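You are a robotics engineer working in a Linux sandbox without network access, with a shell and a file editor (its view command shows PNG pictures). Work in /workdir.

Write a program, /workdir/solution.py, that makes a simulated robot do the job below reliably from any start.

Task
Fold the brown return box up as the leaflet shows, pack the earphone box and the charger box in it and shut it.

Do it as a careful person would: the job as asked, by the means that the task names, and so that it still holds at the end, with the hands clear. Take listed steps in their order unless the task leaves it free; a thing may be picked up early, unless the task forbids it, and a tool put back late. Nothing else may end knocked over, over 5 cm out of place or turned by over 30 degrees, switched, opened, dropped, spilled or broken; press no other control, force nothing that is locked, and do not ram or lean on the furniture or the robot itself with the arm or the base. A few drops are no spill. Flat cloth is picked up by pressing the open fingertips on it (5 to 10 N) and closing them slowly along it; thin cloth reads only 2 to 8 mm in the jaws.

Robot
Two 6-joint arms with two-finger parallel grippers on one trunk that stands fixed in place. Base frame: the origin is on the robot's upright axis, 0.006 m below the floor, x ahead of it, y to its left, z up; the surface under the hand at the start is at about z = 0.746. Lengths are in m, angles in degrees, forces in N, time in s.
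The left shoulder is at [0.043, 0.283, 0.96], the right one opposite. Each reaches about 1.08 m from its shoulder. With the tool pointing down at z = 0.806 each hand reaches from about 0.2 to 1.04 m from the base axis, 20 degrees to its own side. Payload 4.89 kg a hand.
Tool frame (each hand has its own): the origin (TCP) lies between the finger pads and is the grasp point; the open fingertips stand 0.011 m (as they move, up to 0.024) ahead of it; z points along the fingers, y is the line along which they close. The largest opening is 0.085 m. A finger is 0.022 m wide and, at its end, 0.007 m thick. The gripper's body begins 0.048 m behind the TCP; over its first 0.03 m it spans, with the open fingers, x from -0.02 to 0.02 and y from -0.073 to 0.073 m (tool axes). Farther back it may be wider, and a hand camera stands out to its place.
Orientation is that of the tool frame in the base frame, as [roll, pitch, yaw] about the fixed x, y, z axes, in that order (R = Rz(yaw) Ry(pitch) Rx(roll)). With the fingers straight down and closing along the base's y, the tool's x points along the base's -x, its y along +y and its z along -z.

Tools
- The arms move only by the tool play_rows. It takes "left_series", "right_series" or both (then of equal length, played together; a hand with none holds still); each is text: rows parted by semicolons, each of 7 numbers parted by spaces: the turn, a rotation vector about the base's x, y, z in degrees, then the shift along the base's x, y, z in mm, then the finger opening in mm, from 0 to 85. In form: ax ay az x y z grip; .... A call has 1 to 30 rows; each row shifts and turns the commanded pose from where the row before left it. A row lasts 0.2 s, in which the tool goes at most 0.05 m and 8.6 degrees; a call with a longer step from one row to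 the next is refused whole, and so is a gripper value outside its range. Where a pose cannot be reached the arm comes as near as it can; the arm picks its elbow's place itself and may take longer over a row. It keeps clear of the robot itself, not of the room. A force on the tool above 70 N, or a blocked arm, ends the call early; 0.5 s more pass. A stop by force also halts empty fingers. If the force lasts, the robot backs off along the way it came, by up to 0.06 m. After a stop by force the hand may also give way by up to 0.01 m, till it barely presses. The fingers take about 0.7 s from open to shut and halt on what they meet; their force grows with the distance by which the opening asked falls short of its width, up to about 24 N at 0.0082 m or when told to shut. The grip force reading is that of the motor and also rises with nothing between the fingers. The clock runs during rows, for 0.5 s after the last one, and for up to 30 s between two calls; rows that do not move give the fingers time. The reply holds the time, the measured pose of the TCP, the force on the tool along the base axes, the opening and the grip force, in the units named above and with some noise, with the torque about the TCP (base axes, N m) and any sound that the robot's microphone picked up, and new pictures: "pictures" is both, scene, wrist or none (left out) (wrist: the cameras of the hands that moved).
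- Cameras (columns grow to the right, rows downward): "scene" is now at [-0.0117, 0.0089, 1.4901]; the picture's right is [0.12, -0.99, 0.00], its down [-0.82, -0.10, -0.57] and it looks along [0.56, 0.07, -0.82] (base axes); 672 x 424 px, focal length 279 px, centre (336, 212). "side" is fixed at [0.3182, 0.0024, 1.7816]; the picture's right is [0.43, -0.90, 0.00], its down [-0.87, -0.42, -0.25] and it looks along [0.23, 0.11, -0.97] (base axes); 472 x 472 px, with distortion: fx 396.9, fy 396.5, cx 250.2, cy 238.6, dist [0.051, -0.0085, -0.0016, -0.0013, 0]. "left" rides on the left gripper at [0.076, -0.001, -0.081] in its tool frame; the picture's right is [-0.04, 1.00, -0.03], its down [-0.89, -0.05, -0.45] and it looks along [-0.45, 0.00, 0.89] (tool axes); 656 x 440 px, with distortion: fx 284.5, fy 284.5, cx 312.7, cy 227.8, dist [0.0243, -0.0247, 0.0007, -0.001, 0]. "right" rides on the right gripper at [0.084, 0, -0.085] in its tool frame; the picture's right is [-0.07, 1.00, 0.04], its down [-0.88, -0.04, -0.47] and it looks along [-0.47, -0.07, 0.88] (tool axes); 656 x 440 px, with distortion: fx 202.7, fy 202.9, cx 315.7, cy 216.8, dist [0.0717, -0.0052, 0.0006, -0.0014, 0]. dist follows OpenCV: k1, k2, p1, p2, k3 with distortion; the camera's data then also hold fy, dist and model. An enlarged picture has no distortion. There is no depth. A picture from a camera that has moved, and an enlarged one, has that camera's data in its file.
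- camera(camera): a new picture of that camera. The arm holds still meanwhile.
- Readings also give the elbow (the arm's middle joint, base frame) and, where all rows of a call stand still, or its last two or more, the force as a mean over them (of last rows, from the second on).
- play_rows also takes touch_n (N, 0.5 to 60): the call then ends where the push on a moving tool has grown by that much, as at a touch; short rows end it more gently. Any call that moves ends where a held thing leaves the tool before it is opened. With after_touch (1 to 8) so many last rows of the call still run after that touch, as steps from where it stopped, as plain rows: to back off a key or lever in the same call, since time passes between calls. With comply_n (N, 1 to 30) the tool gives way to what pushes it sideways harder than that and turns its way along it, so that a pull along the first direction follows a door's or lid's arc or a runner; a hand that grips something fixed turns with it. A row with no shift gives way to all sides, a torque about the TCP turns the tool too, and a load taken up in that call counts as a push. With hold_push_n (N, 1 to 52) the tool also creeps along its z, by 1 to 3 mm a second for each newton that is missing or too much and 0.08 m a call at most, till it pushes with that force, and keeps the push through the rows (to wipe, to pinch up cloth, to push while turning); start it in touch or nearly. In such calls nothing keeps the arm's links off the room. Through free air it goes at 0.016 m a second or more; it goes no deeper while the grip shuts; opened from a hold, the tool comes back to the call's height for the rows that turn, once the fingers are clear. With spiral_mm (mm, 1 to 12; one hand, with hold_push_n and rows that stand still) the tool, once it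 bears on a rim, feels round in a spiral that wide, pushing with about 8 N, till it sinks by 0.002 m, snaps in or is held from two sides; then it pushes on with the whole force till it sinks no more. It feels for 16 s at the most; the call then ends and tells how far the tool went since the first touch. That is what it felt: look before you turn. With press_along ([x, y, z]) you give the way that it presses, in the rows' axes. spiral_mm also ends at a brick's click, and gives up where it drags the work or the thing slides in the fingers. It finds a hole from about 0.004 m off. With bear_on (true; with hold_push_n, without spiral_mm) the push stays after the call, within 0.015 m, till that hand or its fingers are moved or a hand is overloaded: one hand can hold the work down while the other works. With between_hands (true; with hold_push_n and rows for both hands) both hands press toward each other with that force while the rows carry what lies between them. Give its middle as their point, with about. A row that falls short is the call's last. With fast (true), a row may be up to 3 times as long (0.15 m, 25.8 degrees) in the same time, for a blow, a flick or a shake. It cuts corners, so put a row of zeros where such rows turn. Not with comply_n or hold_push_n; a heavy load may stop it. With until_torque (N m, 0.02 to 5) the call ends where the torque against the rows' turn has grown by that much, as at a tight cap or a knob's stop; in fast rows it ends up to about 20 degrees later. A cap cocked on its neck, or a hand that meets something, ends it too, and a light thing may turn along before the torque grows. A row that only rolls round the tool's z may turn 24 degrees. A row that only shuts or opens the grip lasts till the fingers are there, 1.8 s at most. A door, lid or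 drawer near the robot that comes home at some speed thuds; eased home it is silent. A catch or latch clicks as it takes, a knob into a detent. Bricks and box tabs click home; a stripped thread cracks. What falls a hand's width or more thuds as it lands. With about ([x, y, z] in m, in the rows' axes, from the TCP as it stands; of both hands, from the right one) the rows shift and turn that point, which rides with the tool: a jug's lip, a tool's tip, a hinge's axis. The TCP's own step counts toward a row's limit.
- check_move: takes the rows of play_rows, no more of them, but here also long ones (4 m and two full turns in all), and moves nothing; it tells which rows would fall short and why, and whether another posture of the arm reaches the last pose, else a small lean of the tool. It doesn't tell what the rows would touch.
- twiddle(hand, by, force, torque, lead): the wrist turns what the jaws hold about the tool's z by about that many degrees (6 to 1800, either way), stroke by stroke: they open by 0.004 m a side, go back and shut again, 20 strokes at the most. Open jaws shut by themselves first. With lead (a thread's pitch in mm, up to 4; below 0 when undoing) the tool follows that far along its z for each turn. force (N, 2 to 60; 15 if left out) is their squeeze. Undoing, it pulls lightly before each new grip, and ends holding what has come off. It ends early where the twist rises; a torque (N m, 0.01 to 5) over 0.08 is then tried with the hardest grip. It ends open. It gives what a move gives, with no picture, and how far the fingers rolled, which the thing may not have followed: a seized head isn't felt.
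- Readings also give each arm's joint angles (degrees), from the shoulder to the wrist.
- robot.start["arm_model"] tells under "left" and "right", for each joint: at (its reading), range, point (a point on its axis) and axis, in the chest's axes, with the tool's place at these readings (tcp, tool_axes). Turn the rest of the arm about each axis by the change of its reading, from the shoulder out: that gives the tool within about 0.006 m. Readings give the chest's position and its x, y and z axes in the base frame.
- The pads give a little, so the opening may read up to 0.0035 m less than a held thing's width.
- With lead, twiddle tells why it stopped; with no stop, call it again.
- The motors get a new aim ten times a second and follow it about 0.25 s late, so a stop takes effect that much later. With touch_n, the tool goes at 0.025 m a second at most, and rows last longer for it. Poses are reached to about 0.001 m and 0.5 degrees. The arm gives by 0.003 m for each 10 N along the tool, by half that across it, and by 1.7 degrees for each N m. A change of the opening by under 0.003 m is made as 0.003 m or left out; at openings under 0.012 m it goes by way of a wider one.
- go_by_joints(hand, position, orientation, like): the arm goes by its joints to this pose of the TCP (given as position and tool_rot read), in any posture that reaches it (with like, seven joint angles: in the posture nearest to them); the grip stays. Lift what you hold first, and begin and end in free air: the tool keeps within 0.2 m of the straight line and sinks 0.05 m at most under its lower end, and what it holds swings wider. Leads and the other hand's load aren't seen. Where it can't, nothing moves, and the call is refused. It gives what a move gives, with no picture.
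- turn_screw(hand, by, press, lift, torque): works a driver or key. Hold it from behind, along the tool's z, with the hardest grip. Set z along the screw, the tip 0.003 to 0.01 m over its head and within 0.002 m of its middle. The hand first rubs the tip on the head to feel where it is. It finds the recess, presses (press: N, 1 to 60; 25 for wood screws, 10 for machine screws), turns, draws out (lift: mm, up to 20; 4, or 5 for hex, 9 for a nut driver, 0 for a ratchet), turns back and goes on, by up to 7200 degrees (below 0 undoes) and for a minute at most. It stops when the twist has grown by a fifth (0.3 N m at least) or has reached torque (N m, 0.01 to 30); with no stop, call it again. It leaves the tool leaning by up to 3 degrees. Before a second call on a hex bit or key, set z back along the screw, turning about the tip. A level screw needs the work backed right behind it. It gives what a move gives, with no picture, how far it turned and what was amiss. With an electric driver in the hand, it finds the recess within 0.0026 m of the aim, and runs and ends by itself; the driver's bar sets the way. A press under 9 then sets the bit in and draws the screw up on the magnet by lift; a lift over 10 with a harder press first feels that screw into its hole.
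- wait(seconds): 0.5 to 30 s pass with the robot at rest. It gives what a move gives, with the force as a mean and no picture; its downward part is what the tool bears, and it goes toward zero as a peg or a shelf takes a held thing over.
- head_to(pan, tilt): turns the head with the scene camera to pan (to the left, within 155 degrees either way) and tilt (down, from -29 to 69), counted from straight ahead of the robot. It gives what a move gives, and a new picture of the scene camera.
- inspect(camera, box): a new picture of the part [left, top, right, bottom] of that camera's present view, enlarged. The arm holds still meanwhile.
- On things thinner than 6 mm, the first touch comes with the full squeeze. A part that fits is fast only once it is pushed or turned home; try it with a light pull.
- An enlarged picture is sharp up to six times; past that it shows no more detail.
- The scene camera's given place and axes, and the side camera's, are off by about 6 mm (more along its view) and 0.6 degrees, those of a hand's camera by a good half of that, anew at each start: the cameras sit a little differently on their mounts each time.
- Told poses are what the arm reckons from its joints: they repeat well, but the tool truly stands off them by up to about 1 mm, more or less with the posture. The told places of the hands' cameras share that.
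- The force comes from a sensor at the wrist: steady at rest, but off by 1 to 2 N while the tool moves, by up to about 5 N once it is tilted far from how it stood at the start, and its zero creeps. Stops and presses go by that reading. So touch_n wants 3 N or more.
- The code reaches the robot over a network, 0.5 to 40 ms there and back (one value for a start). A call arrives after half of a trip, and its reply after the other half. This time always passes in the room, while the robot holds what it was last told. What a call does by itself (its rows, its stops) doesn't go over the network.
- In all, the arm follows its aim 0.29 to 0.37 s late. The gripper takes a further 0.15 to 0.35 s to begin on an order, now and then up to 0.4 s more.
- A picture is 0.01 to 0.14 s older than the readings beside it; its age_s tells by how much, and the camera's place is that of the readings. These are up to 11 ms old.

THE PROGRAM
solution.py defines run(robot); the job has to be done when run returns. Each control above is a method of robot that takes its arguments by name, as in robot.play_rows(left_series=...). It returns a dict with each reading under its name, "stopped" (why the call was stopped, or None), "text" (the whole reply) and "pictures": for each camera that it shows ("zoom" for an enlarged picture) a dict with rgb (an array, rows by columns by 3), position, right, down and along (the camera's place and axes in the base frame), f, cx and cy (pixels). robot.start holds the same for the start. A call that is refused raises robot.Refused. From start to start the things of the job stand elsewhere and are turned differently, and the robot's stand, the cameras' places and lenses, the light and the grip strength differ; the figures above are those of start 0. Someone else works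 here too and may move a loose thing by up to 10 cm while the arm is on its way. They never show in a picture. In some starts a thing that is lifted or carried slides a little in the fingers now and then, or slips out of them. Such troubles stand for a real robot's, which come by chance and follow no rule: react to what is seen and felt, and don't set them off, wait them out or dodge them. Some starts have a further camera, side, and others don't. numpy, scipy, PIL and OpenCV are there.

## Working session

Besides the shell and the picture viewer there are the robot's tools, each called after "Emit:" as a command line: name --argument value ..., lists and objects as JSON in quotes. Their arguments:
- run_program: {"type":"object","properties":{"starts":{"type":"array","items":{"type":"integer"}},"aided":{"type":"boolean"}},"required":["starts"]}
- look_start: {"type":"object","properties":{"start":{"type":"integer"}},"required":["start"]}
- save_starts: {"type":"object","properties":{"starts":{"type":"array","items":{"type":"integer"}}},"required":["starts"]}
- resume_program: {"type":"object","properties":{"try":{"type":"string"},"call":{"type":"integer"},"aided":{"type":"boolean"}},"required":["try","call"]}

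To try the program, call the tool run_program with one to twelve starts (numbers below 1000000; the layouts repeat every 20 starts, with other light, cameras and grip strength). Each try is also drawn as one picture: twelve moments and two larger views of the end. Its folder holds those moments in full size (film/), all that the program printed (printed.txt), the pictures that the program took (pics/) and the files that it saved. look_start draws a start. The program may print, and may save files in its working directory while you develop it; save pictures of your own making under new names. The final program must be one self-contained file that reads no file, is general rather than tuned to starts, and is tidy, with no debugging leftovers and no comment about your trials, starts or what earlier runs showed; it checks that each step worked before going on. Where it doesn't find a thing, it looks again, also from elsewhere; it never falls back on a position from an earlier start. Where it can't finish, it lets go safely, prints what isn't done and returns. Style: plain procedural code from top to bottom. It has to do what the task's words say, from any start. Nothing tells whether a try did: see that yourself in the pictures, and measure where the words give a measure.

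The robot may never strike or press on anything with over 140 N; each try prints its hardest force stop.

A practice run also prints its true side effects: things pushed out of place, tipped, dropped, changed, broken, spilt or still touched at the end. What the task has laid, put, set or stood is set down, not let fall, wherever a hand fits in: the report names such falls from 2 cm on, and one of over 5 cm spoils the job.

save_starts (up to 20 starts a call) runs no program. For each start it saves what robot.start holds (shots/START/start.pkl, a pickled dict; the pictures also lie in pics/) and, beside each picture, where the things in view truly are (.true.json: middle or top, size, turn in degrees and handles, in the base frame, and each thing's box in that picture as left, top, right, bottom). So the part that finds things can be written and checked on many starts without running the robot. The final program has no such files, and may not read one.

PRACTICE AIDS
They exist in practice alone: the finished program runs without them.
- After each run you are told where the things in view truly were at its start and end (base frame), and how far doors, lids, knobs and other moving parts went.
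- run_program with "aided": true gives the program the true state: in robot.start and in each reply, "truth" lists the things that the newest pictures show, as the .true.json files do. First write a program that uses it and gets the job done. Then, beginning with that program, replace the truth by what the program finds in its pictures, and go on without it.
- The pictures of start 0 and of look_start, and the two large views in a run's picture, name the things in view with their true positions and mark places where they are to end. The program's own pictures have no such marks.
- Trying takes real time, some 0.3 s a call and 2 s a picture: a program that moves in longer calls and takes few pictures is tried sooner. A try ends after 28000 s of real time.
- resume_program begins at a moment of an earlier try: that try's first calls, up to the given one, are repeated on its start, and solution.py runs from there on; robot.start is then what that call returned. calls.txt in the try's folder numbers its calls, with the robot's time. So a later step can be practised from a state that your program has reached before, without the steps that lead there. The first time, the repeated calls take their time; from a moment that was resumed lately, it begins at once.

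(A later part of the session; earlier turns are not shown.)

Emit:
run_program --starts '[61,63,64,67,70,71,72,73,74,75,77,79]'

```text
start 61: the program ran to its end; ended at 903 s after 377 calls; force stops 0; side effects: none; picture: runs/047_start61/film.png
truly, at the start (base frame, m): brown return box middle [0.53, 0.007, 0.747], turned -106.0 degrees; earphone box middle [0.427, 0.237, 0.755], turned 152.0 degrees; brown return box inside top [0.531, 0.007, 0.748], turned -106.0 degrees; charger box middle [0.506, -0.242, 0.755], turned 137.0 degrees; leaflet middle [0.915, 0.291, 0.878], turned -85.0 degrees; brown return box left back ear middle [0.658, 0.095, 0.747], turned to 0.0 degrees (shut 90.0, open 0.0); teal t-shirt middle [0.738, -0.588, 0.785], its own corners (two of the hem, then the upper outer ends) [[0.722, -0.555, 0.751], [0.711, -0.58, 0.751], [0.764, -0.658, 0.751], [0.66, -0.496, 0.75]], the middle of its top edge [0.761, -0.531, 0.753], 19% lying open; brown return box left side middle [0.563, 0.123, 0.747], turned to -0.0 degrees (shut 90.0, open 0.0); returns basket middle [0.732, -0.583, 0.768], turned -84.0 degrees; brown return box left lid wing middle [0.751, 0.057, 0.747], turned to 0.0 degrees (shut 90.0, open 0.0); brown return box right lid wing middle [0.691, -0.153, 0.747], turned to 0.0 degrees (shut 90.0, open 0.0); brown return box left front ear middle [0.466, 0.15, 0.747], turned to -0.0 degrees (shut 90.0, open 0.0); green plug middle [0.522, 0.502, 0.75], turned -86.0 degrees; brown return box right back ear middle [0.591, -0.135, 0.747], turned to 0.0 degrees (shut 90.0, open 0.0); brown return box back wall middle [0.626, -0.021, 0.747], turned to -0.0 degrees (shut 90.0, open 0.0); folded orange t-shirt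 middle [1.016, -0.537, 0.806], turned -84.0 degrees
truly, at the end (base frame, m): brown return box middle [0.474, 0.0, 0.747], turned -91.0 degrees; earphone box middle [0.477, 0.043, 0.758], turned 89.0 degrees; brown return box inside top [0.476, 0.0, 0.748], turned -91.0 degrees; charger box middle [0.478, -0.026, 0.758], turned 89.0 degrees; green lead middle [0.371, 0.491, 0.748]; green plug middle [0.522, 0.502, 0.75], turned -86.0 degrees; green plug middle [0.456, 0.557, 0.75], turned -78.0 degrees; black plug middle [0.498, 0.642, 0.75], turned -75.0 degrees; black lead middle [0.352, 0.666, 0.748]; brown return box right side middle [0.472, -0.093, 0.775], turned to 90.0 degrees (shut 90.0, open 0.0); brown return box left side middle [0.477, 0.092, 0.775], turned to 90.0 degrees (shut 90.0, open 0.0); brown return box left lid wing middle [0.48, 0.085, 0.782], turned to 96.0 degrees (shut 90.0, open 0.0); brown return box right lid wing middle [0.476, -0.084, 0.782], turned to 102.3 degrees (shut 90.0, open 0.0); brown return box left front ear middle [0.406, 0.063, 0.775], turned to 89.6 degrees (shut 90.0, open 0.0); brown return box right front ear middle [0.403, -0.06, 0.775], turned to 89.6 degrees (shut 90.0, open 0.0); brown return box right back ear middle [0.543, -0.065, 0.775], turned to 89.5 degrees (shut 90.0, open 0.0)
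truly, parts that move: brown return box left back ear turns from 90 (shut) to 0 (open) degrees: 0 at the start, -75.6 to 163.7 on the way, 89.5 at the end; brown return box left side turns from 90 (shut) to 0 (open) degrees: -0 at the start, -0 to 160.1 on the way, 90 at the end; brown return box left lid wing turns from 90 (shut) to 0 (open) degrees: 0 at the start, 0 to 172 on the way, 96 at the end; brown return box right lid wing turns from 90 (shut) to 0 (open) degrees: 0 at the start, 0 to 172 on the way, 102.3 at the end; brown return box left front ear turns from 90 (shut) to 0 (open) degrees: -0 at the start, -75.9 to 157 on the way, 89.6 at the end; brown return box right back ear turns from 90 (shut) to 0 (open) degrees: 0 at the start, -77.2 to 162.7 on the way, 89.5 at the end; brown return box back wall turns from 90 (shut) to 0 (open) degrees: -0 at the start, -0.3 to 90.4 on the way, 87.7 at the end; brown return box lid flap turns from 90 (shut) to 0 (open) degrees: 0 at the start, 0 to 111.8 on the way, 87.9 at the end

start 63: the program ran to its end; ended at 889 s after 359 calls; force stops 0; side effects: none; picture: runs/047_start63/film.png
truly, at the start (base frame, m): brown return box middle [0.443, -0.049, 0.746], turned -118.0 degrees; earphone box middle [0.479, 0.231, 0.753], turned 74.0 degrees; brown return box inside top [0.445, -0.05, 0.748], turned -118.0 degrees; charger box middle [0.388, -0.266, 0.754], turned 51.0 degrees; brown return box right lid wing middle [0.577, -0.245, 0.746], turned to 0.0 degrees (shut 90.0, open 0.0); brown return box right back ear middle [0.478, -0.205, 0.746], turned to 0.0 degrees (shut 90.0, open 0.0); brown return box lid middle [0.626, -0.147, 0.746], turned to 0.0 degrees (shut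 90.0, open 0.0); brown return box back wall middle [0.537, -0.099, 0.746], turned to -0.0 degrees (shut 90.0, open 0.0); brown return box left side middle [0.501, 0.058, 0.746], turned to -0.0 degrees (shut 90.0, open 0.0); brown return box lid flap middle [0.711, -0.192, 0.746], turned to 0.0 degrees (shut 90.0, open 0.0); brown return box left front ear middle [0.407, 0.108, 0.746], turned to -0.0 degrees (shut 90.0, open 0.0); brown return box right side middle [0.386, -0.156, 0.746], turned to -0.0 degrees (shut 90.0, open 0.0); brown return box left back ear middle [0.592, 0.009, 0.746], turned to 0.0 degrees (shut 90.0, open 0.0); brown return box left lid wing middle [0.681, -0.051, 0.746], turned to 0.0 degrees (shut 90.0, open 0.0); brown return box front wall middle [0.35, 0.001, 0.746], turned to -0.0 degrees (shut 90.0, open 0.0); brown return box wall top middle [0.322, 0.016, 0.746], turned to -0.0 degrees (shut 90.0, open 0.0)
truly, at the end (base frame, m): brown return box middle [0.466, -0.031, 0.746], turned -91.0 degrees; earphone box middle [0.47, 0.015, 0.756], turned 89.0 degrees; brown return box inside top [0.468, -0.032, 0.748], turned -91.0 degrees; charger box middle [0.47, -0.062, 0.757], turned 89.0 degrees; green plug middle [0.505, 0.539, 0.75], turned -110.0 degrees; green lead middle [0.402, 0.6, 0.747]; green plug middle [0.544, 0.592, 0.75], turned -106.0 degrees; teal t-shirt middle [0.596, -0.601, 0.785], its own corners (two of the hem, then the upper outer ends) [[0.585, -0.567, 0.75], [0.57, -0.59, 0.75], [0.611, -0.675, 0.75], [0.532, -0.499, 0.75]], the middle of its top edge [0.627, -0.548, 0.752], 19% lying open; brown return box right side middle [0.464, -0.125, 0.774], turned to 90.0 degrees (shut 90.0, open 0.0); brown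 return box right lid wing middle [0.468, -0.116, 0.782], turned to 102.4 degrees (shut 90.0, open 0.0); returns basket middle [0.591, -0.595, 0.767], turned -92.0 degrees; brown return box right front ear middle [0.39, -0.092, 0.774], turned to 89.6 degrees (shut 90.0, open 0.0); black plug middle [0.524, 0.685, 0.749], turned -92.0 degrees; brown return box right back ear middle [0.54, -0.097, 0.774], turned to 89.5 degrees (shut 90.0, open 0.0); brown return box left side middle [0.468, 0.062, 0.774], turned to 90.0 degrees (shut 90.0, open 0.0); brown return box left lid wing middle [0.471, 0.055, 0.781], turned to 95.6 degrees (shut 90.0, open 0.0)
truly, parts that move: brown return box right lid wing turns from 90 (shut) to 0 (open) degrees: 0 at the start, 0 to 172 on the way, 102.4 at the end; brown return box right back ear turns from 90 (shut) to 0 (open) degrees: 0 at the start, -76.1 to 162.7 on the way, 89.5 at the end; brown return box lid turns from 90 (shut) to 0 (open) degrees: 0 at the start, -0.9 to 92.1 on the way, 92.1 at the end; brown return box back wall turns from 90 (shut) to 0 (open) degrees: -0 at the start, -0 to 90.4 on the way, 87.8 at the end; brown return box left side turns from 90 (shut) to 0 (open) degrees: -0 at the start, -0 to 160.2 on the way, 90 at the end; brown return box lid flap turns from 90 (shut) to 0 (open) degrees: 0 at the start, 0 to 112.3 on the way, 87.7 at the end; brown return box left front ear turns from 90 (shut) to 0 (open) degrees: -0 at the start, -76.4 to 155.8 on the way, 89.6 at the end; brown return box right side turns from 90 (shut) to 0 (open) degrees: -0 at the start, -0 to 160.3 on the way, 90 at the end

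start 64: the program ran to its end; ended at 859 s after 354 calls; force stops 0; side effects: none; picture: runs/047_start64/film.png
truly, at the start (base frame, m): brown return box middle [0.575, 0.032, 0.748], turned -81.0 degrees; earphone box middle [0.455, 0.37, 0.755], turned -97.0 degrees; brown return box inside top [0.576, 0.032, 0.749], turned -81.0 degrees; charger box middle [0.57, -0.204, 0.756], turned -42.0 degrees; brown return box left side middle [0.555, 0.15, 0.748], turned to 0.0 degrees (shut 90.0, open 0.0); brown return box left back ear middle [0.649, 0.166, 0.748], turned to 0.0 degrees (shut 90.0, open 0.0); brown return box left front ear middle [0.457, 0.134, 0.748], turned to -0.0 degrees (shut 90.0, open 0.0); brown return box right side middle [0.594, -0.087, 0.748], turned to 0.0 degrees (shut 90.0, open 0.0); brown return box right back ear middle [0.688, -0.071, 0.748], turned to 0.0 degrees (shut 90.0, open 0.0); brown return box right front ear middle [0.497, -0.103, 0.748], turned to -0.0 degrees (shut 90.0, open 0.0); brown return box left lid wing middle [0.743, 0.171, 0.748], turned to 0.0 degrees (shut 90.0, open 0.0); green plug middle [0.557, 0.567, 0.751], turned -81.0 degrees; brown return box right lid wing middle [0.779, -0.045, 0.748], turned to 0.0 degrees (shut 90.0, open 0.0); brown return box back wall middle [0.669, 0.047, 0.748], turned to -0.0 degrees (shut 90.0, open 0.0); brown return box front wall middle [0.48, 0.016, 0.748], turned to -0.0 degrees (shut 90.0, open 0.0); brown return box wall top middle [0.452, 0.011, 0.748], turned to -0.0 degrees (shut 90.0, open 0.0)
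truly, at the end (base frame, m): brown return box middle [0.5, -0.001, 0.748], turned -91.0 degrees; earphone box middle [0.504, 0.046, 0.758], turned -90.0 degrees; brown return box inside top [0.502, -0.001, 0.749], turned -91.0 degrees; charger box middle [0.504, -0.023, 0.759], turned -91.0 degrees; green plug middle [0.557, 0.567, 0.751], turned -81.0 degrees; green lead middle [0.451, 0.627, 0.749]; brown return box right side middle [0.499, -0.096, 0.773], turned to 90.0 degrees (shut 90.0, open 0.0); green plug middle [0.591, 0.637, 0.751], turned -115.0 degrees; brown return box left side middle [0.501, 0.094, 0.773], turned to 90.0 degrees (shut 90.0, open 0.0); brown return box right lid wing middle [0.504, -0.088, 0.78], turned to 102.1 degrees (shut 90.0, open 0.0); brown return box left lid wing middle [0.505, 0.088, 0.779], turned to 95.9 degrees (shut 90.0, open 0.0); brown return box right front ear middle [0.432, -0.063, 0.773], turned to 89.6 degrees (shut 90.0, open 0.0); brown return box left front ear middle [0.434, 0.063, 0.773], turned to 89.6 degrees (shut 90.0, open 0.0); teal t-shirt middle [0.723, -0.53, 0.786], its own corners (two of the hem, then the upper outer ends) [[0.71, -0.496, 0.752], [0.697, -0.52, 0.752], [0.744, -0.602, 0.751], [0.653, -0.433, 0.751]], the middle of its top edge [0.75, -0.475, 0.754], 19% lying open; returns basket middle [0.718, -0.524, 0.768], turned -88.0 degrees; black plug middle [0.544, 0.719, 0.751], turned -80.0 degrees
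truly, parts that move: brown return box left side turns from 90 (shut) to 0 (open) degrees: 0 at the start, 0 to 159.6 on the way, 90 at the end; brown return box left back ear turns from 90 (shut) to 0 (open) degrees: 0 at the start, -74.6 to 162.6 on the way, 89.4 at the end; brown return box left front ear turns from 90 (shut) to 0 (open) degrees: -0 at the start, -74.8 to 156.9 on the way, 89.6 at the end; brown return box right side turns from 90 (shut) to 0 (open) degrees: 0 at the start, 0 to 159.3 on the way, 90 at the end; brown return box right back ear turns from 90 (shut) to 0 (open) degrees: 0 at the start, -73.5 to 163.2 on the way, 89.4 at the end; brown return box right front ear turns from 90 (shut) to 0 (open) degrees: -0 at the start, -73.7 to 157.9 on the way, 89.6 at the end; brown return box left lid wing turns from 90 (shut) to 0 (open) degrees: 0 at the start, 0 to 172 on the way, 95.9 at the end; brown return box right lid wing turns from 90 (shut) to 0 (open) degrees: 0 at the start, 0 to 172 on the way, 102.1 at the end

start 67: the program ran to its end; ended at 875 s after 355 calls; force stops 0; side effects: none; picture: runs/047_start67/film.png
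truly, at the start (base frame, m): brown return box middle [0.466, -0.011, 0.738], turned -86.0 degrees; earphone box middle [0.401, 0.253, 0.745], turned -80.0 degrees; brown return box inside top [0.468, -0.011, 0.739], turned -86.0 degrees; charger box middle [0.525, -0.25, 0.745], turned 172.0 degrees; brown return box left back ear middle [0.553, 0.101, 0.738], turned to 0.0 degrees (shut 90.0, open 0.0); brown return box left lid wing middle [0.647, 0.096, 0.738], turned to 0.0 degrees (shut 90.0, open 0.0); leaflet middle [0.884, 0.293, 0.869], turned -77.0 degrees; brown return box left side middle [0.459, 0.095, 0.738], turned to -0.0 degrees (shut 90.0, open 0.0); teal t-shirt middle [0.705, -0.584, 0.776], its own corners (two of the hem, then the upper outer ends) [[0.689, -0.551, 0.742], [0.678, -0.576, 0.742], [0.73, -0.655, 0.741], [0.628, -0.492, 0.741]], the middle of its top edge [0.728, -0.527, 0.743], 19% lying open; green plug middle [0.452, 0.535, 0.741], turned -133.0 degrees; returns basket middle [0.699, -0.579, 0.759], turned -84.0 degrees; brown return box lid middle [0.651, 0.001, 0.738], turned to 0.0 degrees (shut 90.0, open 0.0); brown return box back wall middle [0.561, -0.005, 0.738], turned to -0.0 degrees (shut 90.0, open 0.0); brown return box left front ear middle [0.365, 0.089, 0.738], turned to -0.0 degrees (shut 90.0, open 0.0); brown return box right lid wing middle [0.66, -0.094, 0.738], turned to 0.0 degrees (shut 90.0, open 0.0); brown return box lid flap middle [0.736, 0.007, 0.738], turned to 0.0 degrees (shut 90.0, open 0.0)
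truly, at the end (base frame, m): brown return box middle [0.469, -0.003, 0.738], turned -91.0 degrees; earphone box middle [0.471, 0.031, 0.748], turned -91.0 degrees; brown return box inside top [0.47, -0.003, 0.739], turned -91.0 degrees; charger box middle [0.472, -0.036, 0.748], turned 89.0 degrees; green plug middle [0.452, 0.535, 0.741], turned -133.0 degrees; green lead middle [0.355, 0.617, 0.739]; green plug middle [0.496, 0.614, 0.741], turned -109.0 degrees; black plug middle [0.502, 0.686, 0.741], turned -118.0 degrees; brown return box right side middle [0.467, -0.084, 0.763], turned to 90.0 degrees (shut 90.0, open 0.0); brown return box right lid wing middle [0.471, -0.076, 0.77], turned to 102.3 degrees (shut 90.0, open 0.0); brown return box left side middle [0.47, 0.077, 0.763], turned to 90.0 degrees (shut 90.0, open 0.0); brown return box left lid wing middle [0.474, 0.071, 0.77], turned to 95.6 degrees (shut 90.0, open 0.0); black lead middle [0.366, 0.718, 0.739]; brown return box right front ear middle [0.401, -0.056, 0.763], turned to 89.6 degrees (shut 90.0, open 0.0); teal t-shirt middle [0.705, -0.584, 0.776], its own corners (two of the hem, then the upper outer ends) [[0.689, -0.551, 0.742], [0.678, -0.576, 0.742], [0.73, -0.655, 0.741], [0.628, -0.492, 0.741]], the middle of its top edge [0.728, -0.527, 0.743], 19% lying open; brown return box left front ear middle [0.403, 0.051, 0.763], turned to 89.6 degrees (shut 90.0, open 0.0)
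truly, parts that move: brown return box left back ear turns from 90 (shut) to 0 (open) degrees: 0 at the start, -76.2 to 160.3 on the way, 89.5 at the end; brown return box left lid wing turns from 90 (shut) to 0 (open) degrees: 0 at the start, 0 to 172 on the way, 95.6 at the end; brown return box left side turns from 90 (shut) to 0 (open) degrees: -0 at the start, -0 to 160.2 on the way, 90 at the end; brown return box lid turns from 90 (shut) to 0 (open) degrees: 0 at the start, -0.2 to 92.3 on the way, 92.3 at the end; brown return box back wall turns from 90 (shut) to 0 (open) degrees: -0 at the start, -0.1 to 90.5 on the way, 87.5 at the end; brown return box left front ear turns from 90 (shut) to 0 (open) degrees: -0 at the start, -76.7 to 158.1 on the way, 89.6 at the end; brown return box right lid wing turns from 90 (shut) to 0 (open) degrees: 0 at the start, 0 to 172 on the way, 102.3 at the end; brown return box lid flap turns from 90 (shut) to 0 (open) degrees: 0 at the start, 0 to 112.1 on the way, 87.3 at the end

start 70: the program ran to its end; ended at 925 s after 369 calls; force stops 0; side effects: none; picture: runs/047_start70/film.png
truly, at the start (base frame, m): brown return box middle [0.516, -0.032, 0.735], turned -73.0 degrees; earphone box middle [0.599, 0.225, 0.743], turned -140.0 degrees; brown return box inside top [0.518, -0.031, 0.737], turned -73.0 degrees; charger box middle [0.493, -0.287, 0.743], turned -42.0 degrees; teal t-shirt middle [0.634, -0.656, 0.774], its own corners (two of the hem, then the upper outer ends) [[0.625, -0.62, 0.74], [0.609, -0.642, 0.74], [0.644, -0.73, 0.739], [0.576, -0.55, 0.739]], the middle of its top edge [0.667, -0.605, 0.741], 19% lying open; brown return box right side middle [0.548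, -0.136, 0.735], turned to -0.0 degrees (shut 90.0, open 0.0); returns basket middle [0.629, -0.65, 0.758], turned -96.0 degrees; brown return box left lid wing middle [0.683, 0.121, 0.735], turned to 0.0 degrees (shut 90.0, open 0.0); brown return box right back ear middle [0.646, -0.106, 0.735], turned to 0.0 degrees (shut 90.0, open 0.0); brown return box left back ear middle [0.583, 0.102, 0.735], turned to 0.0 degrees (shut 90.0, open 0.0); brown return box right front ear middle [0.45, -0.166, 0.735], turned to -0.0 degrees (shut 90.0, open 0.0); green plug middle [0.604, 0.492, 0.739], turned -65.0 degrees; brown return box left side middle [0.485, 0.073, 0.735], turned to -0.0 degrees (shut 90.0, open 0.0); brown return box right lid wing middle [0.74, -0.067, 0.735], turned to 0.0 degrees (shut 90.0, open 0.0); brown return box lid middle [0.709, 0.026, 0.735], turned to 0.0 degrees (shut 90.0, open 0.0); brown return box back wall middle [0.615, -0.002, 0.735], turned to -0.0 degrees (shut 90.0, open 0.0)
truly, at the end (base frame, m): brown return box middle [0.477, -0.018, 0.735], turned -91.0 degrees; earphone box middle [0.479, 0.019, 0.746], turned -90.0 degrees; brown return box inside top [0.479, -0.018, 0.737], turned -91.0 degrees; charger box middle [0.48, -0.051, 0.746], turned -91.0 degrees; green lead middle [0.487, 0.495, 0.736]; green plug middle [0.604, 0.492, 0.739], turned -65.0 degrees; green plug middle [0.61, 0.576, 0.739], turned -59.0 degrees; brown return box right side middle [0.476, -0.102, 0.761], turned to 89.9 degrees (shut 90.0, open 0.0); brown return box right lid wing middle [0.481, -0.093, 0.767], turned to 102.3 degrees (shut 90.0, open 0.0); black lead middle [0.512, 0.68, 0.736]; brown return box right front ear middle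 [0.403, -0.072, 0.761], turned to 89.6 degrees (shut 90.0, open 0.0); teal t-shirt middle [0.634, -0.656, 0.774], its own corners (two of the hem, then the upper outer ends) [[0.625, -0.62, 0.74], [0.609, -0.642, 0.74], [0.644, -0.73, 0.739], [0.576, -0.55, 0.739]], the middle of its top edge [0.667, -0.605, 0.741], 19% lying open; brown return box left side middle [0.478, 0.065, 0.761], turned to 89.9 degrees (shut 90.0, open 0.0); brown return box left lid wing middle [0.482, 0.058, 0.767], turned to 95.7 degrees (shut 90.0, open 0.0); returns basket middle [0.629, -0.65, 0.758], turned -96.0 degrees; brown return box right back ear middle [0.551, -0.074, 0.761], turned to 89.5 degrees (shut 90.0, open 0.0)
truly, parts that move: brown return box right side turns from 90 (shut) to 0 (open) degrees: -0 at the start, -0 to 160.1 on the way, 89.9 at the end; brown return box left lid wing turns from 90 (shut) to 0 (open) degrees: 0 at the start, 0 to 172 on the way, 95.7 at the end; brown return box right back ear turns from 90 (shut) to 0 (open) degrees: 0 at the start, -76.4 to 163.1 on the way, 89.5 at the end; brown return box left back ear turns from 90 (shut) to 0 (open) degrees: 0 at the start, -75.4 to 161.3 on the way, 89.5 at the end; brown return box right front ear turns from 90 (shut) to 0 (open) degrees: -0 at the start, -76.3 to 158 on the way, 89.6 at the end; brown return box left side turns from 90 (shut) to 0 (open) degrees: -0 at the start, -0 to 159.8 on the way, 89.9 at the end; brown return box right lid wing turns from 90 (shut) to 0 (open) degrees: 0 at the start, 0 to 172 on the way, 102.3 at the end; brown return box lid turns from 90 (shut) to 0 (open) degrees: 0 at the start, -0.6 to 92.8 on the way, 92.8 at the end

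start 71: the program ran to its end; ended at 876 s after 365 calls; force stops 0; side effects: none; picture: runs/047_start71/film.png
truly, at the start (base frame, m): brown return box middle [0.531, -0.046, 0.74], turned -117.0 degrees; earphone box middle [0.518, 0.257, 0.747], turned 129.0 degrees; brown return box inside top [0.533, -0.047, 0.741], turned -117.0 degrees; charger box middle [0.464, -0.262, 0.747], turned -83.0 degrees; brown return box right back ear middle [0.568, -0.19, 0.74], turned to 0.0 degrees (shut 90.0, open 0.0); brown return box right lid wing middle [0.661, -0.225, 0.74], turned to 0.0 degrees (shut 90.0, open 0.0); brown return box left front ear middle [0.494, 0.098, 0.74], turned to -0.0 degrees (shut 90.0, open 0.0); brown return box right side middle [0.48, -0.145, 0.74], turned to -0.0 degrees (shut 90.0, open 0.0); brown return box left side middle [0.582, 0.053, 0.74], turned to -0.0 degrees (shut 90.0, open 0.0); brown return box back wall middle [0.62, -0.092, 0.74], turned to -0.0 degrees (shut 90.0, open 0.0); brown return box lid middle [0.704, -0.135, 0.74], turned to 0.0 degrees (shut 90.0, open 0.0); brown return box front wall middle [0.442, -0.001, 0.74], turned to -0.0 degrees (shut 90.0, open 0.0); brown return box lid flap middle [0.784, -0.176, 0.74], turned to 0.0 degrees (shut 90.0, open 0.0); brown return box wall top middle [0.415, 0.013, 0.74], turned to -0.0 degrees (shut 90.0, open 0.0); brown return box inner wall middle [0.389, 0.027, 0.74], turned to -0.0 degrees (shut 90.0, open 0.0); brown return box left back ear middle [0.67, 0.008, 0.74], turned to 0.0 degrees (shut 90.0, open 0.0)
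truly, at the end (base frame, m): brown return box middle [0.494, -0.042, 0.74], turned -101.0 degrees; earphone box middle [0.503, -0.007, 0.75], turned 80.0 degrees; brown return box inside top [0.495, -0.042, 0.741], turned -101.0 degrees; charger box middle [0.494, -0.076, 0.75], turned -100.0 degrees; green lead middle [0.435, 0.57, 0.741]; green plug middle [0.558, 0.518, 0.743], turned -136.0 degrees; brown return box right side middle [0.478, -0.125, 0.767], turned to 90.0 degrees (shut 90.0, open 0.0); brown return box right lid wing middle [0.484, -0.117, 0.773], turned to 102.3 degrees (shut 90.0, open 0.0); green plug middle [0.55, 0.631, 0.743], turned -86.0 degrees; brown return box right front ear middle [0.415, -0.084, 0.767], turned to 89.6 degrees (shut 90.0, open 0.0); teal t-shirt middle [0.615, -0.65, 0.778], its own corners (two of the hem, then the upper outer ends) [[0.605, -0.615, 0.744], [0.59, -0.637, 0.744], [0.628, -0.723, 0.744], [0.555, -0.546, 0.744]], the middle of its top edge [0.647, -0.597, 0.746], 19% lying open; brown return box right back ear middle [0.552, -0.109, 0.767], turned to 89.5 degrees (shut 90.0, open 0.0); returns basket middle [0.611, -0.644, 0.762], turned -94.0 degrees; brown return box lid middle [0.501, -0.043, 0.793], turned to 92.5 degrees (shut 90.0, open 0.0); brown return box wall top middle [0.425, -0.029, 0.793], turned to 93.8 degrees (shut 90.0, open 0.0); brown return box lid flap middle [0.433, -0.031, 0.771], turned to 87.3 degrees (shut 90.0, open 0.0)
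truly, parts that move: brown return box right back ear turns from 90 (shut) to 0 (open) degrees: 0 at the start, -76.6 to 161.4 on the way, 89.5 at the end; brown return box right lid wing turns from 90 (shut) to 0 (open) degrees: 0 at the start, 0 to 172 on the way, 102.3 at the end; brown return box left front ear turns from 90 (shut) to 0 (open) degrees: -0 at the start, -75.1 to 157 on the way, 89.6 at the end; brown return box right side turns from 90 (shut) to 0 (open) degrees: -0 at the start, -0 to 160.3 on the way, 90 at the end; brown return box left side turns from 90 (shut) to 0 (open) degrees: -0 at the start, -0 to 159.7 on the way, 90 at the end; brown return box back wall turns from 90 (shut) to 0 (open) degrees: -0 at the start, -0 to 90.4 on the way, 87.7 at the end; brown return box lid turns from 90 (shut) to 0 (open) degrees: 0 at the start, -0.5 to 92.5 on the way, 92.5 at the end; brown return box front wall turns from 90 (shut) to 0 (open) degrees: -0 at the start, -0.1 to 90.5 on the way, 89.5 at the end

start 72: the program ran to its end; ended at 921 s after 373 calls; force stops 0; side effects: none; picture: runs/047_start72/film.png
truly, at the start (base frame, m): brown return box middle [0.515, -0.064, 0.748], turned -111.0 degrees; earphone box middle [0.517, 0.19, 0.756], turned 156.0 degrees; brown return box inside top [0.517, -0.064, 0.75], turned -111.0 degrees; charger box middle [0.485, -0.284, 0.756], turned 75.0 degrees; brown return box left side middle [0.558, 0.048, 0.748], turned to -0.0 degrees (shut 90.0, open 0.0); brown return box right lid wing middle [0.663, -0.236, 0.748], turned to 0.0 degrees (shut 90.0, open 0.0); brown return box left front ear middle [0.464, 0.084, 0.748], turned to -0.0 degrees (shut 90.0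, open 0.0); brown return box right back ear middle [0.565, -0.211, 0.748], turned to 0.0 degrees (shut 90.0, open 0.0); brown return box left back ear middle [0.65, 0.013, 0.748], turned to 0.0 degrees (shut 90.0, open 0.0); teal t-shirt middle [0.633, -0.68, 0.786], its own corners (two of the hem, then the upper outer ends) [[0.623, -0.645, 0.752], [0.607, -0.668, 0.752], [0.647, -0.753, 0.752], [0.571, -0.577, 0.751]], the middle of its top edge [0.664, -0.627, 0.754], 19% lying open; brown return box right side middle [0.473, -0.176, 0.748], turned to -0.0 degrees (shut 90.0, open 0.0); brown return box front wall middle [0.421, -0.028, 0.748], turned to -0.0 degrees (shut 90.0, open 0.0); brown return box wall top middle [0.392, -0.017, 0.748], turned to -0.0 degrees (shut 90.0, open 0.0); returns basket middle [0.628, -0.674, 0.768], turned -93.0 degrees; brown return box inner wall middle [0.364, -0.006, 0.748], turned to 0.0 degrees (shut 90.0, open 0.0); brown return box back wall middle [0.609, -0.099, 0.748], turned to -0.0 degrees (shut 90.0, open 0.0)
truly, at the end (base frame, m): brown return box middle [0.455, -0.05, 0.748], turned -104.0 degrees; earphone box middle [0.467, -0.008, 0.759], turned 76.0 degrees; brown return box inside top [0.457, -0.05, 0.75], turned -104.0 degrees; charger box middle [0.452, -0.076, 0.759], turned 76.0 degrees; green lead middle [0.459, 0.53, 0.749]; black lead middle [0.464, 0.595, 0.751]; green plug middle [0.584, 0.525, 0.752], turned -85.0 degrees; brown return box right side middle [0.433, -0.14, 0.776], turned to 89.9 degrees (shut 90.0, open 0.0); brown return box right lid wing middle [0.439, -0.132, 0.783], turned to 102.3 degrees (shut 90.0, open 0.0); black plug middle [0.57, 0.584, 0.751], turned -63.0 degrees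; brown return box right back ear middle [0.508, -0.128, 0.776], turned to 89.5 degrees (shut 90.0, open 0.0); brown return box right front ear middle [0.373, -0.092, 0.776], turned to 89.6 degrees (shut 90.0, open 0.0); brown return box lid middle [0.462, -0.052, 0.803], turned to 92.2 degrees (shut 90.0, open 0.0); black plug middle [0.597, 0.66, 0.751], turned -72.0 degrees; brown return box wall top middle [0.388, -0.033, 0.803], turned to 94.1 degrees (shut 90.0, open 0.0); brown return box back wall middle [0.527, -0.068, 0.776], turned to 87.7 degrees (shut 90.0, open 0.0)
truly, parts that move: brown return box left side turns from 90 (shut) to 0 (open) degrees: -0 at the start, -0 to 159.9 on the way, 89.9 at the end; brown return box right lid wing turns from 90 (shut) to 0 (open) degrees: 0 at the start, 0 to 172 on the way, 102.3 at the end; brown return box left front ear turns from 90 (shut) to 0 (open) degrees: -0 at the start, -75.1 to 156 on the way, 89.6 at the end; brown return box right back ear turns from 90 (shut) to 0 (open) degrees: 0 at the start, -76.9 to 162.3 on the way, 89.5 at the end; brown return box left back ear turns from 90 (shut) to 0 (open) degrees: 0 at the start, -74.9 to 163 on the way, 89.5 at the end; brown return box right side turns from 90 (shut) to 0 (open) degrees: -0 at the start, -0 to 160.5 on the way, 89.9 at the end; brown return box front wall turns from 90 (shut) to 0 (open) degrees: -0 at the start, -0.1 to 90.5 on the way, 89.5 at the end; brown return box wall top turns from 90 (shut) to 0 (open) degrees: -0 at the start, -0.2 to 97.1 on the way, 94.1 at the end

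start 73: the program ran to its end; ended at 917 s after 363 calls; force stops 0; side effects: none; picture: runs/047_start73/film.png
truly, at the start (base frame, m): brown return box middle [0.506, -0.038, 0.736], turned -58.0 degrees; earphone box middle [0.486, 0.266, 0.743], turned -81.0 degrees; brown return box inside top [0.507, -0.037, 0.737], turned -58.0 degrees; charger box middle [0.474, -0.281, 0.742], turned 30.0 degrees; brown return box left lid wing middle [0.607, 0.144, 0.736], turned to 0.0 degrees (shut 90.0, open 0.0); teal t-shirt middle [0.614, -0.618, 0.774], its own corners (two of the hem, then the upper outer ends) [[0.604, -0.583, 0.74], [0.589, -0.605, 0.74], [0.627, -0.692, 0.739], [0.554, -0.514, 0.739]], the middle of its top edge [0.647, -0.566, 0.741], 19% lying open; brown return box left back ear middle [0.525, 0.105, 0.736], turned to 0.0 degrees (shut 90.0, open 0.0); brown return box lid flap middle [0.727, 0.102, 0.736], turned to 0.0 degrees (shut 90.0, open 0.0); brown return box lid middle [0.657, 0.058, 0.736], turned to -0.0 degrees (shut 90.0, open 0.0); returns basket middle [0.61, -0.612, 0.758], turned -94.0 degrees; folded orange t-shirt middle [0.896, -0.618, 0.794], turned -94.0 degrees; leaflet middle [0.921, 0.146, 0.867], turned -96.0 degrees; green plug middle [0.576, 0.531, 0.739], turned -94.0 degrees; green plug middle [0.603, 0.543, 0.739], turned -126.0 degrees; folded orange t-shirt middle [0.897, -0.623, 0.773], turned -93.0 degrees; brown return box back wall middle [0.584, 0.011, 0.736], turned to -0.0 degrees (shut 90.0, open 0.0)
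truly, at the end (base frame, m): brown return box middle [0.459, -0.007, 0.736], turned -90.0 degrees; earphone box middle [0.462, 0.031, 0.746], turned -90.0 degrees; brown return box inside top [0.461, -0.007, 0.737], turned -90.0 degrees; charger box middle [0.463, -0.041, 0.745], turned 90.0 degrees; green lead middle [0.475, 0.587, 0.737]; green plug middle [0.603, 0.543, 0.739], turned -126.0 degrees; teal t-shirt middle [0.614, -0.618, 0.774], its own corners (two of the hem, then the upper outer ends) [[0.604, -0.583, 0.74], [0.589, -0.605, 0.74], [0.627, -0.692, 0.739], [0.554, -0.514, 0.739]], the middle of its top edge [0.647, -0.566, 0.741], 19% lying open; returns basket middle [0.61, -0.612, 0.758], turned -94.0 degrees; brown return box right side middle [0.46, -0.093, 0.76], turned to 89.9 degrees (shut 90.0, open 0.0); brown return box right lid wing middle [0.464, -0.085, 0.766], turned to 102.3 degrees (shut 90.0, open 0.0); brown return box left side middle [0.459, 0.08, 0.76], turned to 89.9 degrees (shut 90.0, open 0.0); brown return box left lid wing middle [0.463, 0.074, 0.766], turned to 95.4 degrees (shut 90.0, open 0.0); brown return box right front ear middle [0.395, -0.064, 0.76], turned to 89.6 degrees (shut 90.0, open 0.0); brown return box left front ear middle [0.394, 0.05, 0.76], turned to 89.6 degrees (shut 90.0, open 0.0); brown return box right back ear middle [0.525, -0.066, 0.76], turned to 89.4 degrees (shut 90.0, open 0.0); brown return box left back ear middle [0.524, 0.053, 0.76], turned to 89.4 degrees (shut 90.0, open 0.0)
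truly, parts that move: brown return box left lid wing turns from 90 (shut) to 0 (open) degrees: 0 at the start, 0 to 172 on the way, 95.4 at the end; brown return box left back ear turns from 90 (shut) to 0 (open) degrees: 0 at the start, -75.3 to 161.1 on the way, 89.4 at the end; brown return box lid flap turns from 90 (shut) to 0 (open) degrees: 0 at the start, 0 to 113.8 on the way, 87.1 at the end; brown return box lid turns from 90 (shut) to 0 (open) degrees: -0 at the start, -0.2 to 92.5 on the way, 92.5 at the end; brown return box back wall turns from 90 (shut) to 0 (open) degrees: -0 at the start, -0 to 90.5 on the way, 87.4 at the end; brown return box right side turns from 90 (shut) to 0 (open) degrees: 0 at the start, 0 to 159.8 on the way, 89.9 at the end; brown return box right front ear turns from 90 (shut) to 0 (open) degrees: -0 at the start, -75.7 to 158.1 on the way, 89.6 at the end; brown return box inner wall turns from 90 (shut) to 0 (open) degrees: 0 at the start, 0 to 108.9 on the way, 85.2 at the end

start 74: the program ran to its end; ended at 934 s after 377 calls; force stops 0; side effects: none; picture: runs/047_start74/film.png
truly, at the start (base frame, m): brown return box middle [0.482, 0.05, 0.74], turned -109.0 degrees; earphone box middle [0.433, 0.421, 0.748], turned -8.0 degrees; brown return box inside top [0.484, 0.049, 0.742], turned -109.0 degrees; charger box middle [0.332, -0.132, 0.747], turned -148.0 degrees; brown return box right back ear middle [0.544, -0.088, 0.74], turned to 0.0 degrees (shut 90.0, open 0.0); brown return box left side middle [0.519, 0.154, 0.74], turned to -0.0 degrees (shut 90.0, open 0.0); leaflet middle [0.852, 0.315, 0.871], turned -77.0 degrees; brown return box right lid wing middle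 [0.649, -0.113, 0.74], turned to 0.0 degrees (shut 90.0, open 0.0); brown return box left back ear middle [0.617, 0.119, 0.74], turned to 0.0 degrees (shut 90.0, open 0.0); brown return box left front ear middle [0.422, 0.187, 0.74], turned to -0.0 degrees (shut 90.0, open 0.0); brown return box right side middle [0.446, -0.054, 0.74], turned to -0.0 degrees (shut 90.0, open 0.0); brown return box back wall middle [0.583, 0.014, 0.74], turned to -0.0 degrees (shut 90.0, open 0.0); brown return box lid middle [0.678, -0.019, 0.74], turned to 0.0 degrees (shut 90.0, open 0.0); brown return box right front ear middle [0.349, -0.02, 0.74], turned to -0.0 degrees (shut 90.0, open 0.0); brown return box left lid wing middle [0.714, 0.073, 0.74], turned to 0.0 degrees (shut 90.0, open 0.0); brown return box lid flap middle [0.77, -0.051, 0.74], turned to 0.0 degrees (shut 90.0, open 0.0)
truly, at the end (base frame, m): brown return box middle [0.459, 0.006, 0.74], turned -90.0 degrees; earphone box middle [0.463, 0.042, 0.751], turned -90.0 degrees; brown return box inside top [0.461, 0.006, 0.742], turned -90.0 degrees; charger box middle [0.464, -0.024, 0.75], turned -90.0 degrees; teal t-shirt middle [0.594, -0.505, 0.779], its own corners (two of the hem, then the upper outer ends) [[0.583, -0.47, 0.744], [0.568, -0.493, 0.744], [0.609, -0.579, 0.744], [0.53, -0.403, 0.744]], the middle of its top edge [0.624, -0.452, 0.746], 19% lying open; returns basket middle [0.589, -0.499, 0.762], turned -92.0 degrees; green plug middle [0.508, 0.611, 0.744], turned -91.0 degrees; green lead middle [0.405, 0.667, 0.741]; brown return box left side middle [0.459, 0.088, 0.769], turned to 89.7 degrees (shut 90.0, open 0.0); brown return box left lid wing middle [0.462, 0.081, 0.776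], turned to 95.5 degrees (shut 90.0, open 0.0); brown return box right side middle [0.46, -0.075, 0.769], turned to 90.0 degrees (shut 90.0, open 0.0); brown return box right lid wing middle [0.463, -0.066, 0.776], turned to 102.0 degrees (shut 90.0, open 0.0); brown return box left front ear middle [0.384, 0.059, 0.769], turned to 89.6 degrees (shut 90.0, open 0.0); brown return box right front ear middle [0.385, -0.048, 0.769], turned to 89.6 degrees (shut 90.0, open 0.0); brown return box left back ear middle [0.534, 0.059, 0.769], turned to 89.5 degrees (shut 90.0, open 0.0); green plug middle [0.555, 0.714, 0.744], turned -79.0 degrees
truly, parts that move: brown return box right back ear turns from 90 (shut) to 0 (open) degrees: 0 at the start, -76.1 to 163.7 on the way, 89.5 at the end; brown return box left side turns from 90 (shut) to 0 (open) degrees: -0 at the start, -0 to 160.6 on the way, 89.7 at the end; brown return box right lid wing turns from 90 (shut) to 0 (open) degrees: 0 at the start, 0 to 172 on the way, 102 at the end; brown return box left back ear turns from 90 (shut) to 0 (open) degrees: 0 at the start, -77.1 to 163 on the way, 89.5 at the end; brown return box left front ear turns from 90 (shut) to 0 (open) degrees: -0 at the start, -77.3 to 160.5 on the way, 89.6 at the end; brown return box right side turns from 90 (shut) to 0 (open) degrees: -0 at the start, -0 to 160.3 on the way, 90 at the end; brown return box back wall turns from 90 (shut) to 0 (open) degrees: -0 at the start, -0.1 to 90.4 on the way, 87.8 at the end; brown return box lid turns from 90 (shut) to 0 (open) degrees: 0 at the start, -0.8 to 91.8 on the way, 91.8 at the end

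start 75: the program ran to its end; ended at 907 s after 366 calls; force stops 0; side effects: none; picture: runs/047_start75/film.png
truly, at the start (base frame, m): brown return box middle [0.517, 0.0, 0.734], turned -94.0 degrees; earphone box middle [0.442, 0.229, 0.741], turned 141.0 degrees; brown return box inside top [0.519, 0.0, 0.735], turned -94.0 degrees; charger box middle [0.526, -0.217, 0.741], turned 137.0 degrees; brown return box right back ear middle [0.612, -0.12, 0.734], turned to 0.0 degrees (shut 90.0, open 0.0); brown return box right lid wing middle [0.718, -0.117, 0.734], turned to 0.0 degrees (shut 90.0, open 0.0); brown return box left side middle [0.526, 0.112, 0.734], turned to -0.0 degrees (shut 90.0, open 0.0); brown return box left back ear middle [0.629, 0.104, 0.734], turned to 0.0 degrees (shut 90.0, open 0.0); brown return box right side middle [0.509, -0.112, 0.734], turned to -0.0 degrees (shut 90.0, open 0.0); green plug middle [0.571, 0.512, 0.737], turned -101.0 degrees; brown return box left front ear middle [0.424, 0.12, 0.734], turned to -0.0 degrees (shut 90.0, open 0.0); brown return box left lid wing middle [0.733, 0.084, 0.734], turned to 0.0 degrees (shut 90.0, open 0.0); brown return box back wall middle [0.622, -0.008, 0.734], turned to -0.0 degrees (shut 90.0, open 0.0); teal t-shirt middle [0.717, -0.611, 0.772], its own corners (two of the hem, then the upper outer ends) [[0.703, -0.578, 0.738], [0.69, -0.602, 0.738], [0.737, -0.684, 0.737], [0.646, -0.515, 0.737]], the middle of its top edge [0.743, -0.556, 0.74], 19% lying open; brown return box lid middle [0.722, -0.016, 0.734], turned to 0.0 degrees (shut 90.0, open 0.0); green plug middle [0.57, 0.578, 0.737], turned -97.0 degrees
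truly, at the end (base frame, m): brown return box middle [0.464, -0.004, 0.734], turned -91.0 degrees; earphone box middle [0.466, 0.03, 0.744], turned 90.0 degrees; brown return box inside top [0.466, -0.004, 0.735], turned -91.0 degrees; charger box middle [0.468, -0.037, 0.744], turned 90.0 degrees; green lead middle [0.443, 0.558, 0.735]; green plug middle [0.571, 0.512, 0.737], turned -101.0 degrees; green plug middle [0.57, 0.578, 0.737], turned -97.0 degrees; black lead middle [0.436, 0.692, 0.735]; brown return box right side middle [0.463, -0.089, 0.762], turned to 90.0 degrees (shut 90.0, open 0.0); brown return box right lid wing middle [0.467, -0.08, 0.769], turned to 102.3 degrees (shut 90.0, open 0.0); brown return box left side middle [0.465, 0.08, 0.762], turned to 90.0 degrees (shut 90.0, open 0.0); brown return box left lid wing middle [0.469, 0.074, 0.769], turned to 95.4 degrees (shut 90.0, open 0.0); black plug middle [0.546, 0.671, 0.737], turned -72.0 degrees; brown return box right front ear middle [0.389, -0.059, 0.762], turned to 89.6 degrees (shut 90.0, open 0.0); brown return box left front ear middle [0.391, 0.053, 0.762], turned to 89.6 degrees (shut 90.0, open 0.0); brown return box right back ear middle [0.537, -0.06, 0.762], turned to 89.5 degrees (shut 90.0, open 0.0)
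truly, parts that move: brown return box right back ear turns from 90 (shut) to 0 (open) degrees: 0 at the start, -76.2 to 164.1 on the way, 89.5 at the end; brown return box right lid wing turns from 90 (shut) to 0 (open) degrees: 0 at the start, 0 to 172 on the way, 102.3 at the end; brown return box left side turns from 90 (shut) to 0 (open) degrees: -0 at the start, -0 to 160.4 on the way, 90 at the end; brown return box left back ear turns from 90 (shut) to 0 (open) degrees: 0 at the start, -76.6 to 163 on the way, 89.5 at the end; brown return box right side turns from 90 (shut) to 0 (open) degrees: -0 at the start, -0 to 160.3 on the way, 90 at the end; brown return box left front ear turns from 90 (shut) to 0 (open) degrees: -0 at the start, -76.8 to 155.8 on the way, 89.6 at the end; brown return box left lid wing turns from 90 (shut) to 0 (open) degrees: 0 at the start, 0 to 172 on the way, 95.4 at the end; brown return box back wall turns from 90 (shut) to 0 (open) degrees: -0 at the start, -0.4 to 90.4 on the way, 87.8 at the end

start 77: the program ran to its end; ended at 861 s after 343 calls; force stops 0; side effects: none; picture: runs/047_start77/film.png
truly, at the start (base frame, m): brown return box middle [0.506, -0.069, 0.751], turned -124.0 degrees; earphone box middle [0.501, 0.235, 0.759], turned 0.0 degrees; brown return box inside top [0.507, -0.07, 0.753], turned -124.0 degrees; charger box middle [0.399, -0.236, 0.759], turned -144.0 degrees; brown return box right back ear middle [0.519, -0.222, 0.751], turned to 0.0 degrees (shut 90.0, open 0.0); brown return box right side middle [0.438, -0.167, 0.751], turned to 0.0 degrees (shut 90.0, open 0.0); brown return box right lid wing middle [0.605, -0.268, 0.751], turned to 0.0 degrees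 (shut 90.0, open 0.0); brown return box back wall middle [0.587, -0.124, 0.751], turned to -0.0 degrees (shut 90.0, open 0.0); brown return box left front ear middle [0.489, 0.087, 0.751], turned to -0.0 degrees (shut 90.0, open 0.0); brown return box left side middle [0.573, 0.03, 0.751], turned to 0.0 degrees (shut 90.0, open 0.0); brown return box lid middle [0.664, -0.177, 0.751], turned to 0.0 degrees (shut 90.0, open 0.0); brown return box left back ear middle [0.654, -0.025, 0.751], turned to 0.0 degrees (shut 90.0, open 0.0); brown return box right front ear middle [0.355, -0.11, 0.751], turned to -0.0 degrees (shut 90.0, open 0.0); brown return box lid flap middle [0.738, -0.227, 0.751], turned to 0.0 degrees (shut 90.0, open 0.0); brown return box front wall middle [0.424, -0.013, 0.751], turned to -0.0 degrees (shut 90.0, open 0.0); brown return box left lid wing middle [0.728, -0.089, 0.751], turned to 0.0 degrees (shut 90.0, open 0.0)
truly, at the end (base frame, m): brown return box middle [0.49, -0.027, 0.751], turned -89.0 degrees; earphone box middle [0.492, 0.02, 0.762], turned -89.0 degrees; brown return box inside top [0.491, -0.027, 0.753], turned -89.0 degrees; charger box middle [0.492, -0.046, 0.762], turned -89.0 degrees; green lead middle [0.505, 0.577, 0.752]; teal t-shirt middle [0.587, -0.621, 0.789], its own corners (two of the hem, then the upper outer ends) [[0.579, -0.586, 0.755], [0.562, -0.608, 0.755], [0.596, -0.696, 0.754], [0.531, -0.515, 0.754]], the middle of its top edge [0.621, -0.571, 0.757], 19% lying open; brown return box right side middle [0.491, -0.121, 0.776], turned to 90.0 degrees (shut 90.0, open 0.0); brown return box right lid wing middle [0.495, -0.112, 0.782], turned to 102.4 degrees (shut 90.0, open 0.0); returns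 basket middle [0.583, -0.615, 0.771], turned -97.0 degrees; brown return box right front ear middle [0.42, -0.09, 0.776], turned to 89.6 degrees (shut 90.0, open 0.0); brown return box left side middle [0.488, 0.067, 0.776], turned to 90.0 degrees (shut 90.0, open 0.0); brown return box right back ear middle [0.561, -0.092, 0.776], turned to 89.5 degrees (shut 90.0, open 0.0); brown return box left lid wing middle [0.493, 0.061, 0.782], turned to 96.0 degrees (shut 90.0, open 0.0); brown return box wall top middle [0.419, -0.028, 0.801], turned to 93.8 degrees (shut 90.0, open 0.0); brown return box left front ear middle [0.419, 0.035, 0.776], turned to 89.6 degrees (shut 90.0, open 0.0); brown return box lid middle [0.497, -0.027, 0.801], turned to 93.0 degrees (shut 90.0, open 0.0)
truly, parts that move: brown return box right back ear turns from 90 (shut) to 0 (open) degrees: 0 at the start, -76.4 to 161.9 on the way, 89.5 at the end; brown return box right side turns from 90 (shut) to 0 (open) degrees: 0 at the start, 0 to 160 on the way, 90 at the end; brown return box right lid wing turns from 90 (shut) to 0 (open) degrees: 0 at the start, 0 to 172 on the way, 102.4 at the end; brown return box back wall turns from 90 (shut) to 0 (open) degrees: -0 at the start, -0.2 to 90.5 on the way, 87.6 at the end; brown return box left front ear turns from 90 (shut) to 0 (open) degrees: -0 at the start, -73.8 to 158 on the way, 89.6 at the end; brown return box left side turns from 90 (shut) to 0 (open) degrees: 0 at the start, 0 to 159.3 on the way, 90 at the end; brown return box lid turns from 90 (shut) to 0 (open) degrees: 0 at the start, -0.3 to 93 on the way, 93 at the end; brown return box left back ear turns from 90 (shut) to 0 (open) degrees: 0 at the start, -74.1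 to 161 on the way, 89.5 at the end

start 79: the program ran to its end; ended at 900 s after 372 calls; force stops 0; side effects: none; picture: runs/047_start79/film.png
truly, at the start (base frame, m): brown return box middle [0.48, -0.02, 0.739], turned -102.0 degrees; earphone box middle [0.492, 0.275, 0.747], turned 111.0 degrees; brown return box inside top [0.482, -0.021, 0.74], turned -102.0 degrees; charger box middle [0.413, -0.307, 0.746], turned -137.0 degrees; brown return box right lid wing middle [0.663, -0.158, 0.739], turned to 0.0 degrees (shut 90.0, open 0.0); brown return box right back ear middle [0.56, -0.148, 0.739], turned to 0.0 degrees (shut 90.0, open 0.0); brown return box lid flap middle [0.773, -0.082, 0.739], turned to 0.0 degrees (shut 90.0, open 0.0); brown return box lid middle [0.68, -0.063, 0.739], turned to 0.0 degrees (shut 90.0, open 0.0); brown return box left back ear middle [0.605, 0.064, 0.739], turned to 0.0 degrees (shut 90.0, open 0.0); leaflet middle [0.912, 0.141, 0.87], turned -82.0 degrees; brown return box left side middle [0.503, 0.086, 0.739], turned to -0.0 degrees (shut 90.0, open 0.0); brown return box left lid wing middle [0.704, 0.032, 0.739], turned to 0.0 degrees (shut 90.0, open 0.0); brown return box back wall middle [0.583, -0.042, 0.739], turned to -0.0 degrees (shut 90.0, open 0.0); brown return box right side middle [0.458, -0.126, 0.739], turned to -0.0 degrees (shut 90.0, open 0.0); teal t-shirt middle [0.642, -0.653, 0.777], its own corners (two of the hem, then the upper outer ends) [[0.631, -0.619, 0.743], [0.617, -0.642, 0.743], [0.658, -0.727, 0.743], [0.578, -0.552, 0.742]], the middle of its top edge [0.673, -0.6, 0.745], 19% lying open; brown return box left front ear middle [0.402, 0.107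, 0.739], turned to -0.0 degrees (shut 90.0, open 0.0)
truly, at the end (base frame, m): brown return box middle [0.455, -0.099, 0.739], turned -94.0 degrees; earphone box middle [0.463, -0.063, 0.75], turned 86.0 degrees; brown return box inside top [0.457, -0.099, 0.74], turned -94.0 degrees; charger box middle [0.457, -0.132, 0.749], turned -94.0 degrees; green lead middle [0.402, 0.546, 0.74]; green plug middle [0.519, 0.512, 0.742], turned -92.0 degrees; brown return box right side middle [0.45, -0.18, 0.765], turned to 90.1 degrees (shut 90.0, open 0.0); brown return box right lid wing middle [0.454, -0.172, 0.772], turned to 102.2 degrees (shut 90.0, open 0.0); brown return box right front ear middle [0.377, -0.147, 0.765], turned to 89.6 degrees (shut 90.0, open 0.0); green plug middle [0.538, 0.598, 0.742], turned -76.0 degrees; brown return box right back ear middle [0.527, -0.156, 0.765], turned to 89.5 degrees (shut 90.0, open 0.0); brown return box wall top middle [0.38, -0.093, 0.791], turned to 93.4 degrees (shut 90.0, open 0.0); brown return box lid middle [0.462, -0.099, 0.791], turned to 92.6 degrees (shut 90.0, open 0.0); brown return box lid flap middle [0.389, -0.094, 0.769], turned to 87.1 degrees (shut 90.0, open 0.0); brown return box inner wall middle [0.384, -0.094, 0.765], turned to 85.8 degrees (shut 90.0, open 0.0); brown return box front wall middle [0.377, -0.093, 0.765], turned to 89.5 degrees (shut 90.0, open 0.0)
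truly, parts that move: brown return box right lid wing turns from 90 (shut) to 0 (open) degrees: 0 at the start, 0 to 172 on the way, 102.2 at the end; brown return box right back ear turns from 90 (shut) to 0 (open) degrees: 0 at the start, -76.2 to 161.2 on the way, 89.5 at the end; brown return box lid flap turns from 90 (shut) to 0 (open) degrees: 0 at the start, 0 to 110.9 on the way, 87.1 at the end; brown return box lid turns from 90 (shut) to 0 (open) degrees: 0 at the start, -0.7 to 92.6 on the way, 92.6 at the end; brown return box left back ear turns from 90 (shut) to 0 (open) degrees: 0 at the start, -75.9 to 161.3 on the way, 89.5 at the end; brown return box left side turns from 90 (shut) to 0 (open) degrees: -0 at the start, -0 to 160.1 on the way, 89.7 at the end; brown return box left lid wing turns from 90 (shut) to 0 (open) degrees: 0 at the start, 0 to 172 on the way, 95.8 at the end; brown return box back wall turns from 90 (shut) to 0 (open) degrees: -0 at the start, -0.2 to 90.5 on the way, 87.7 at the end
```

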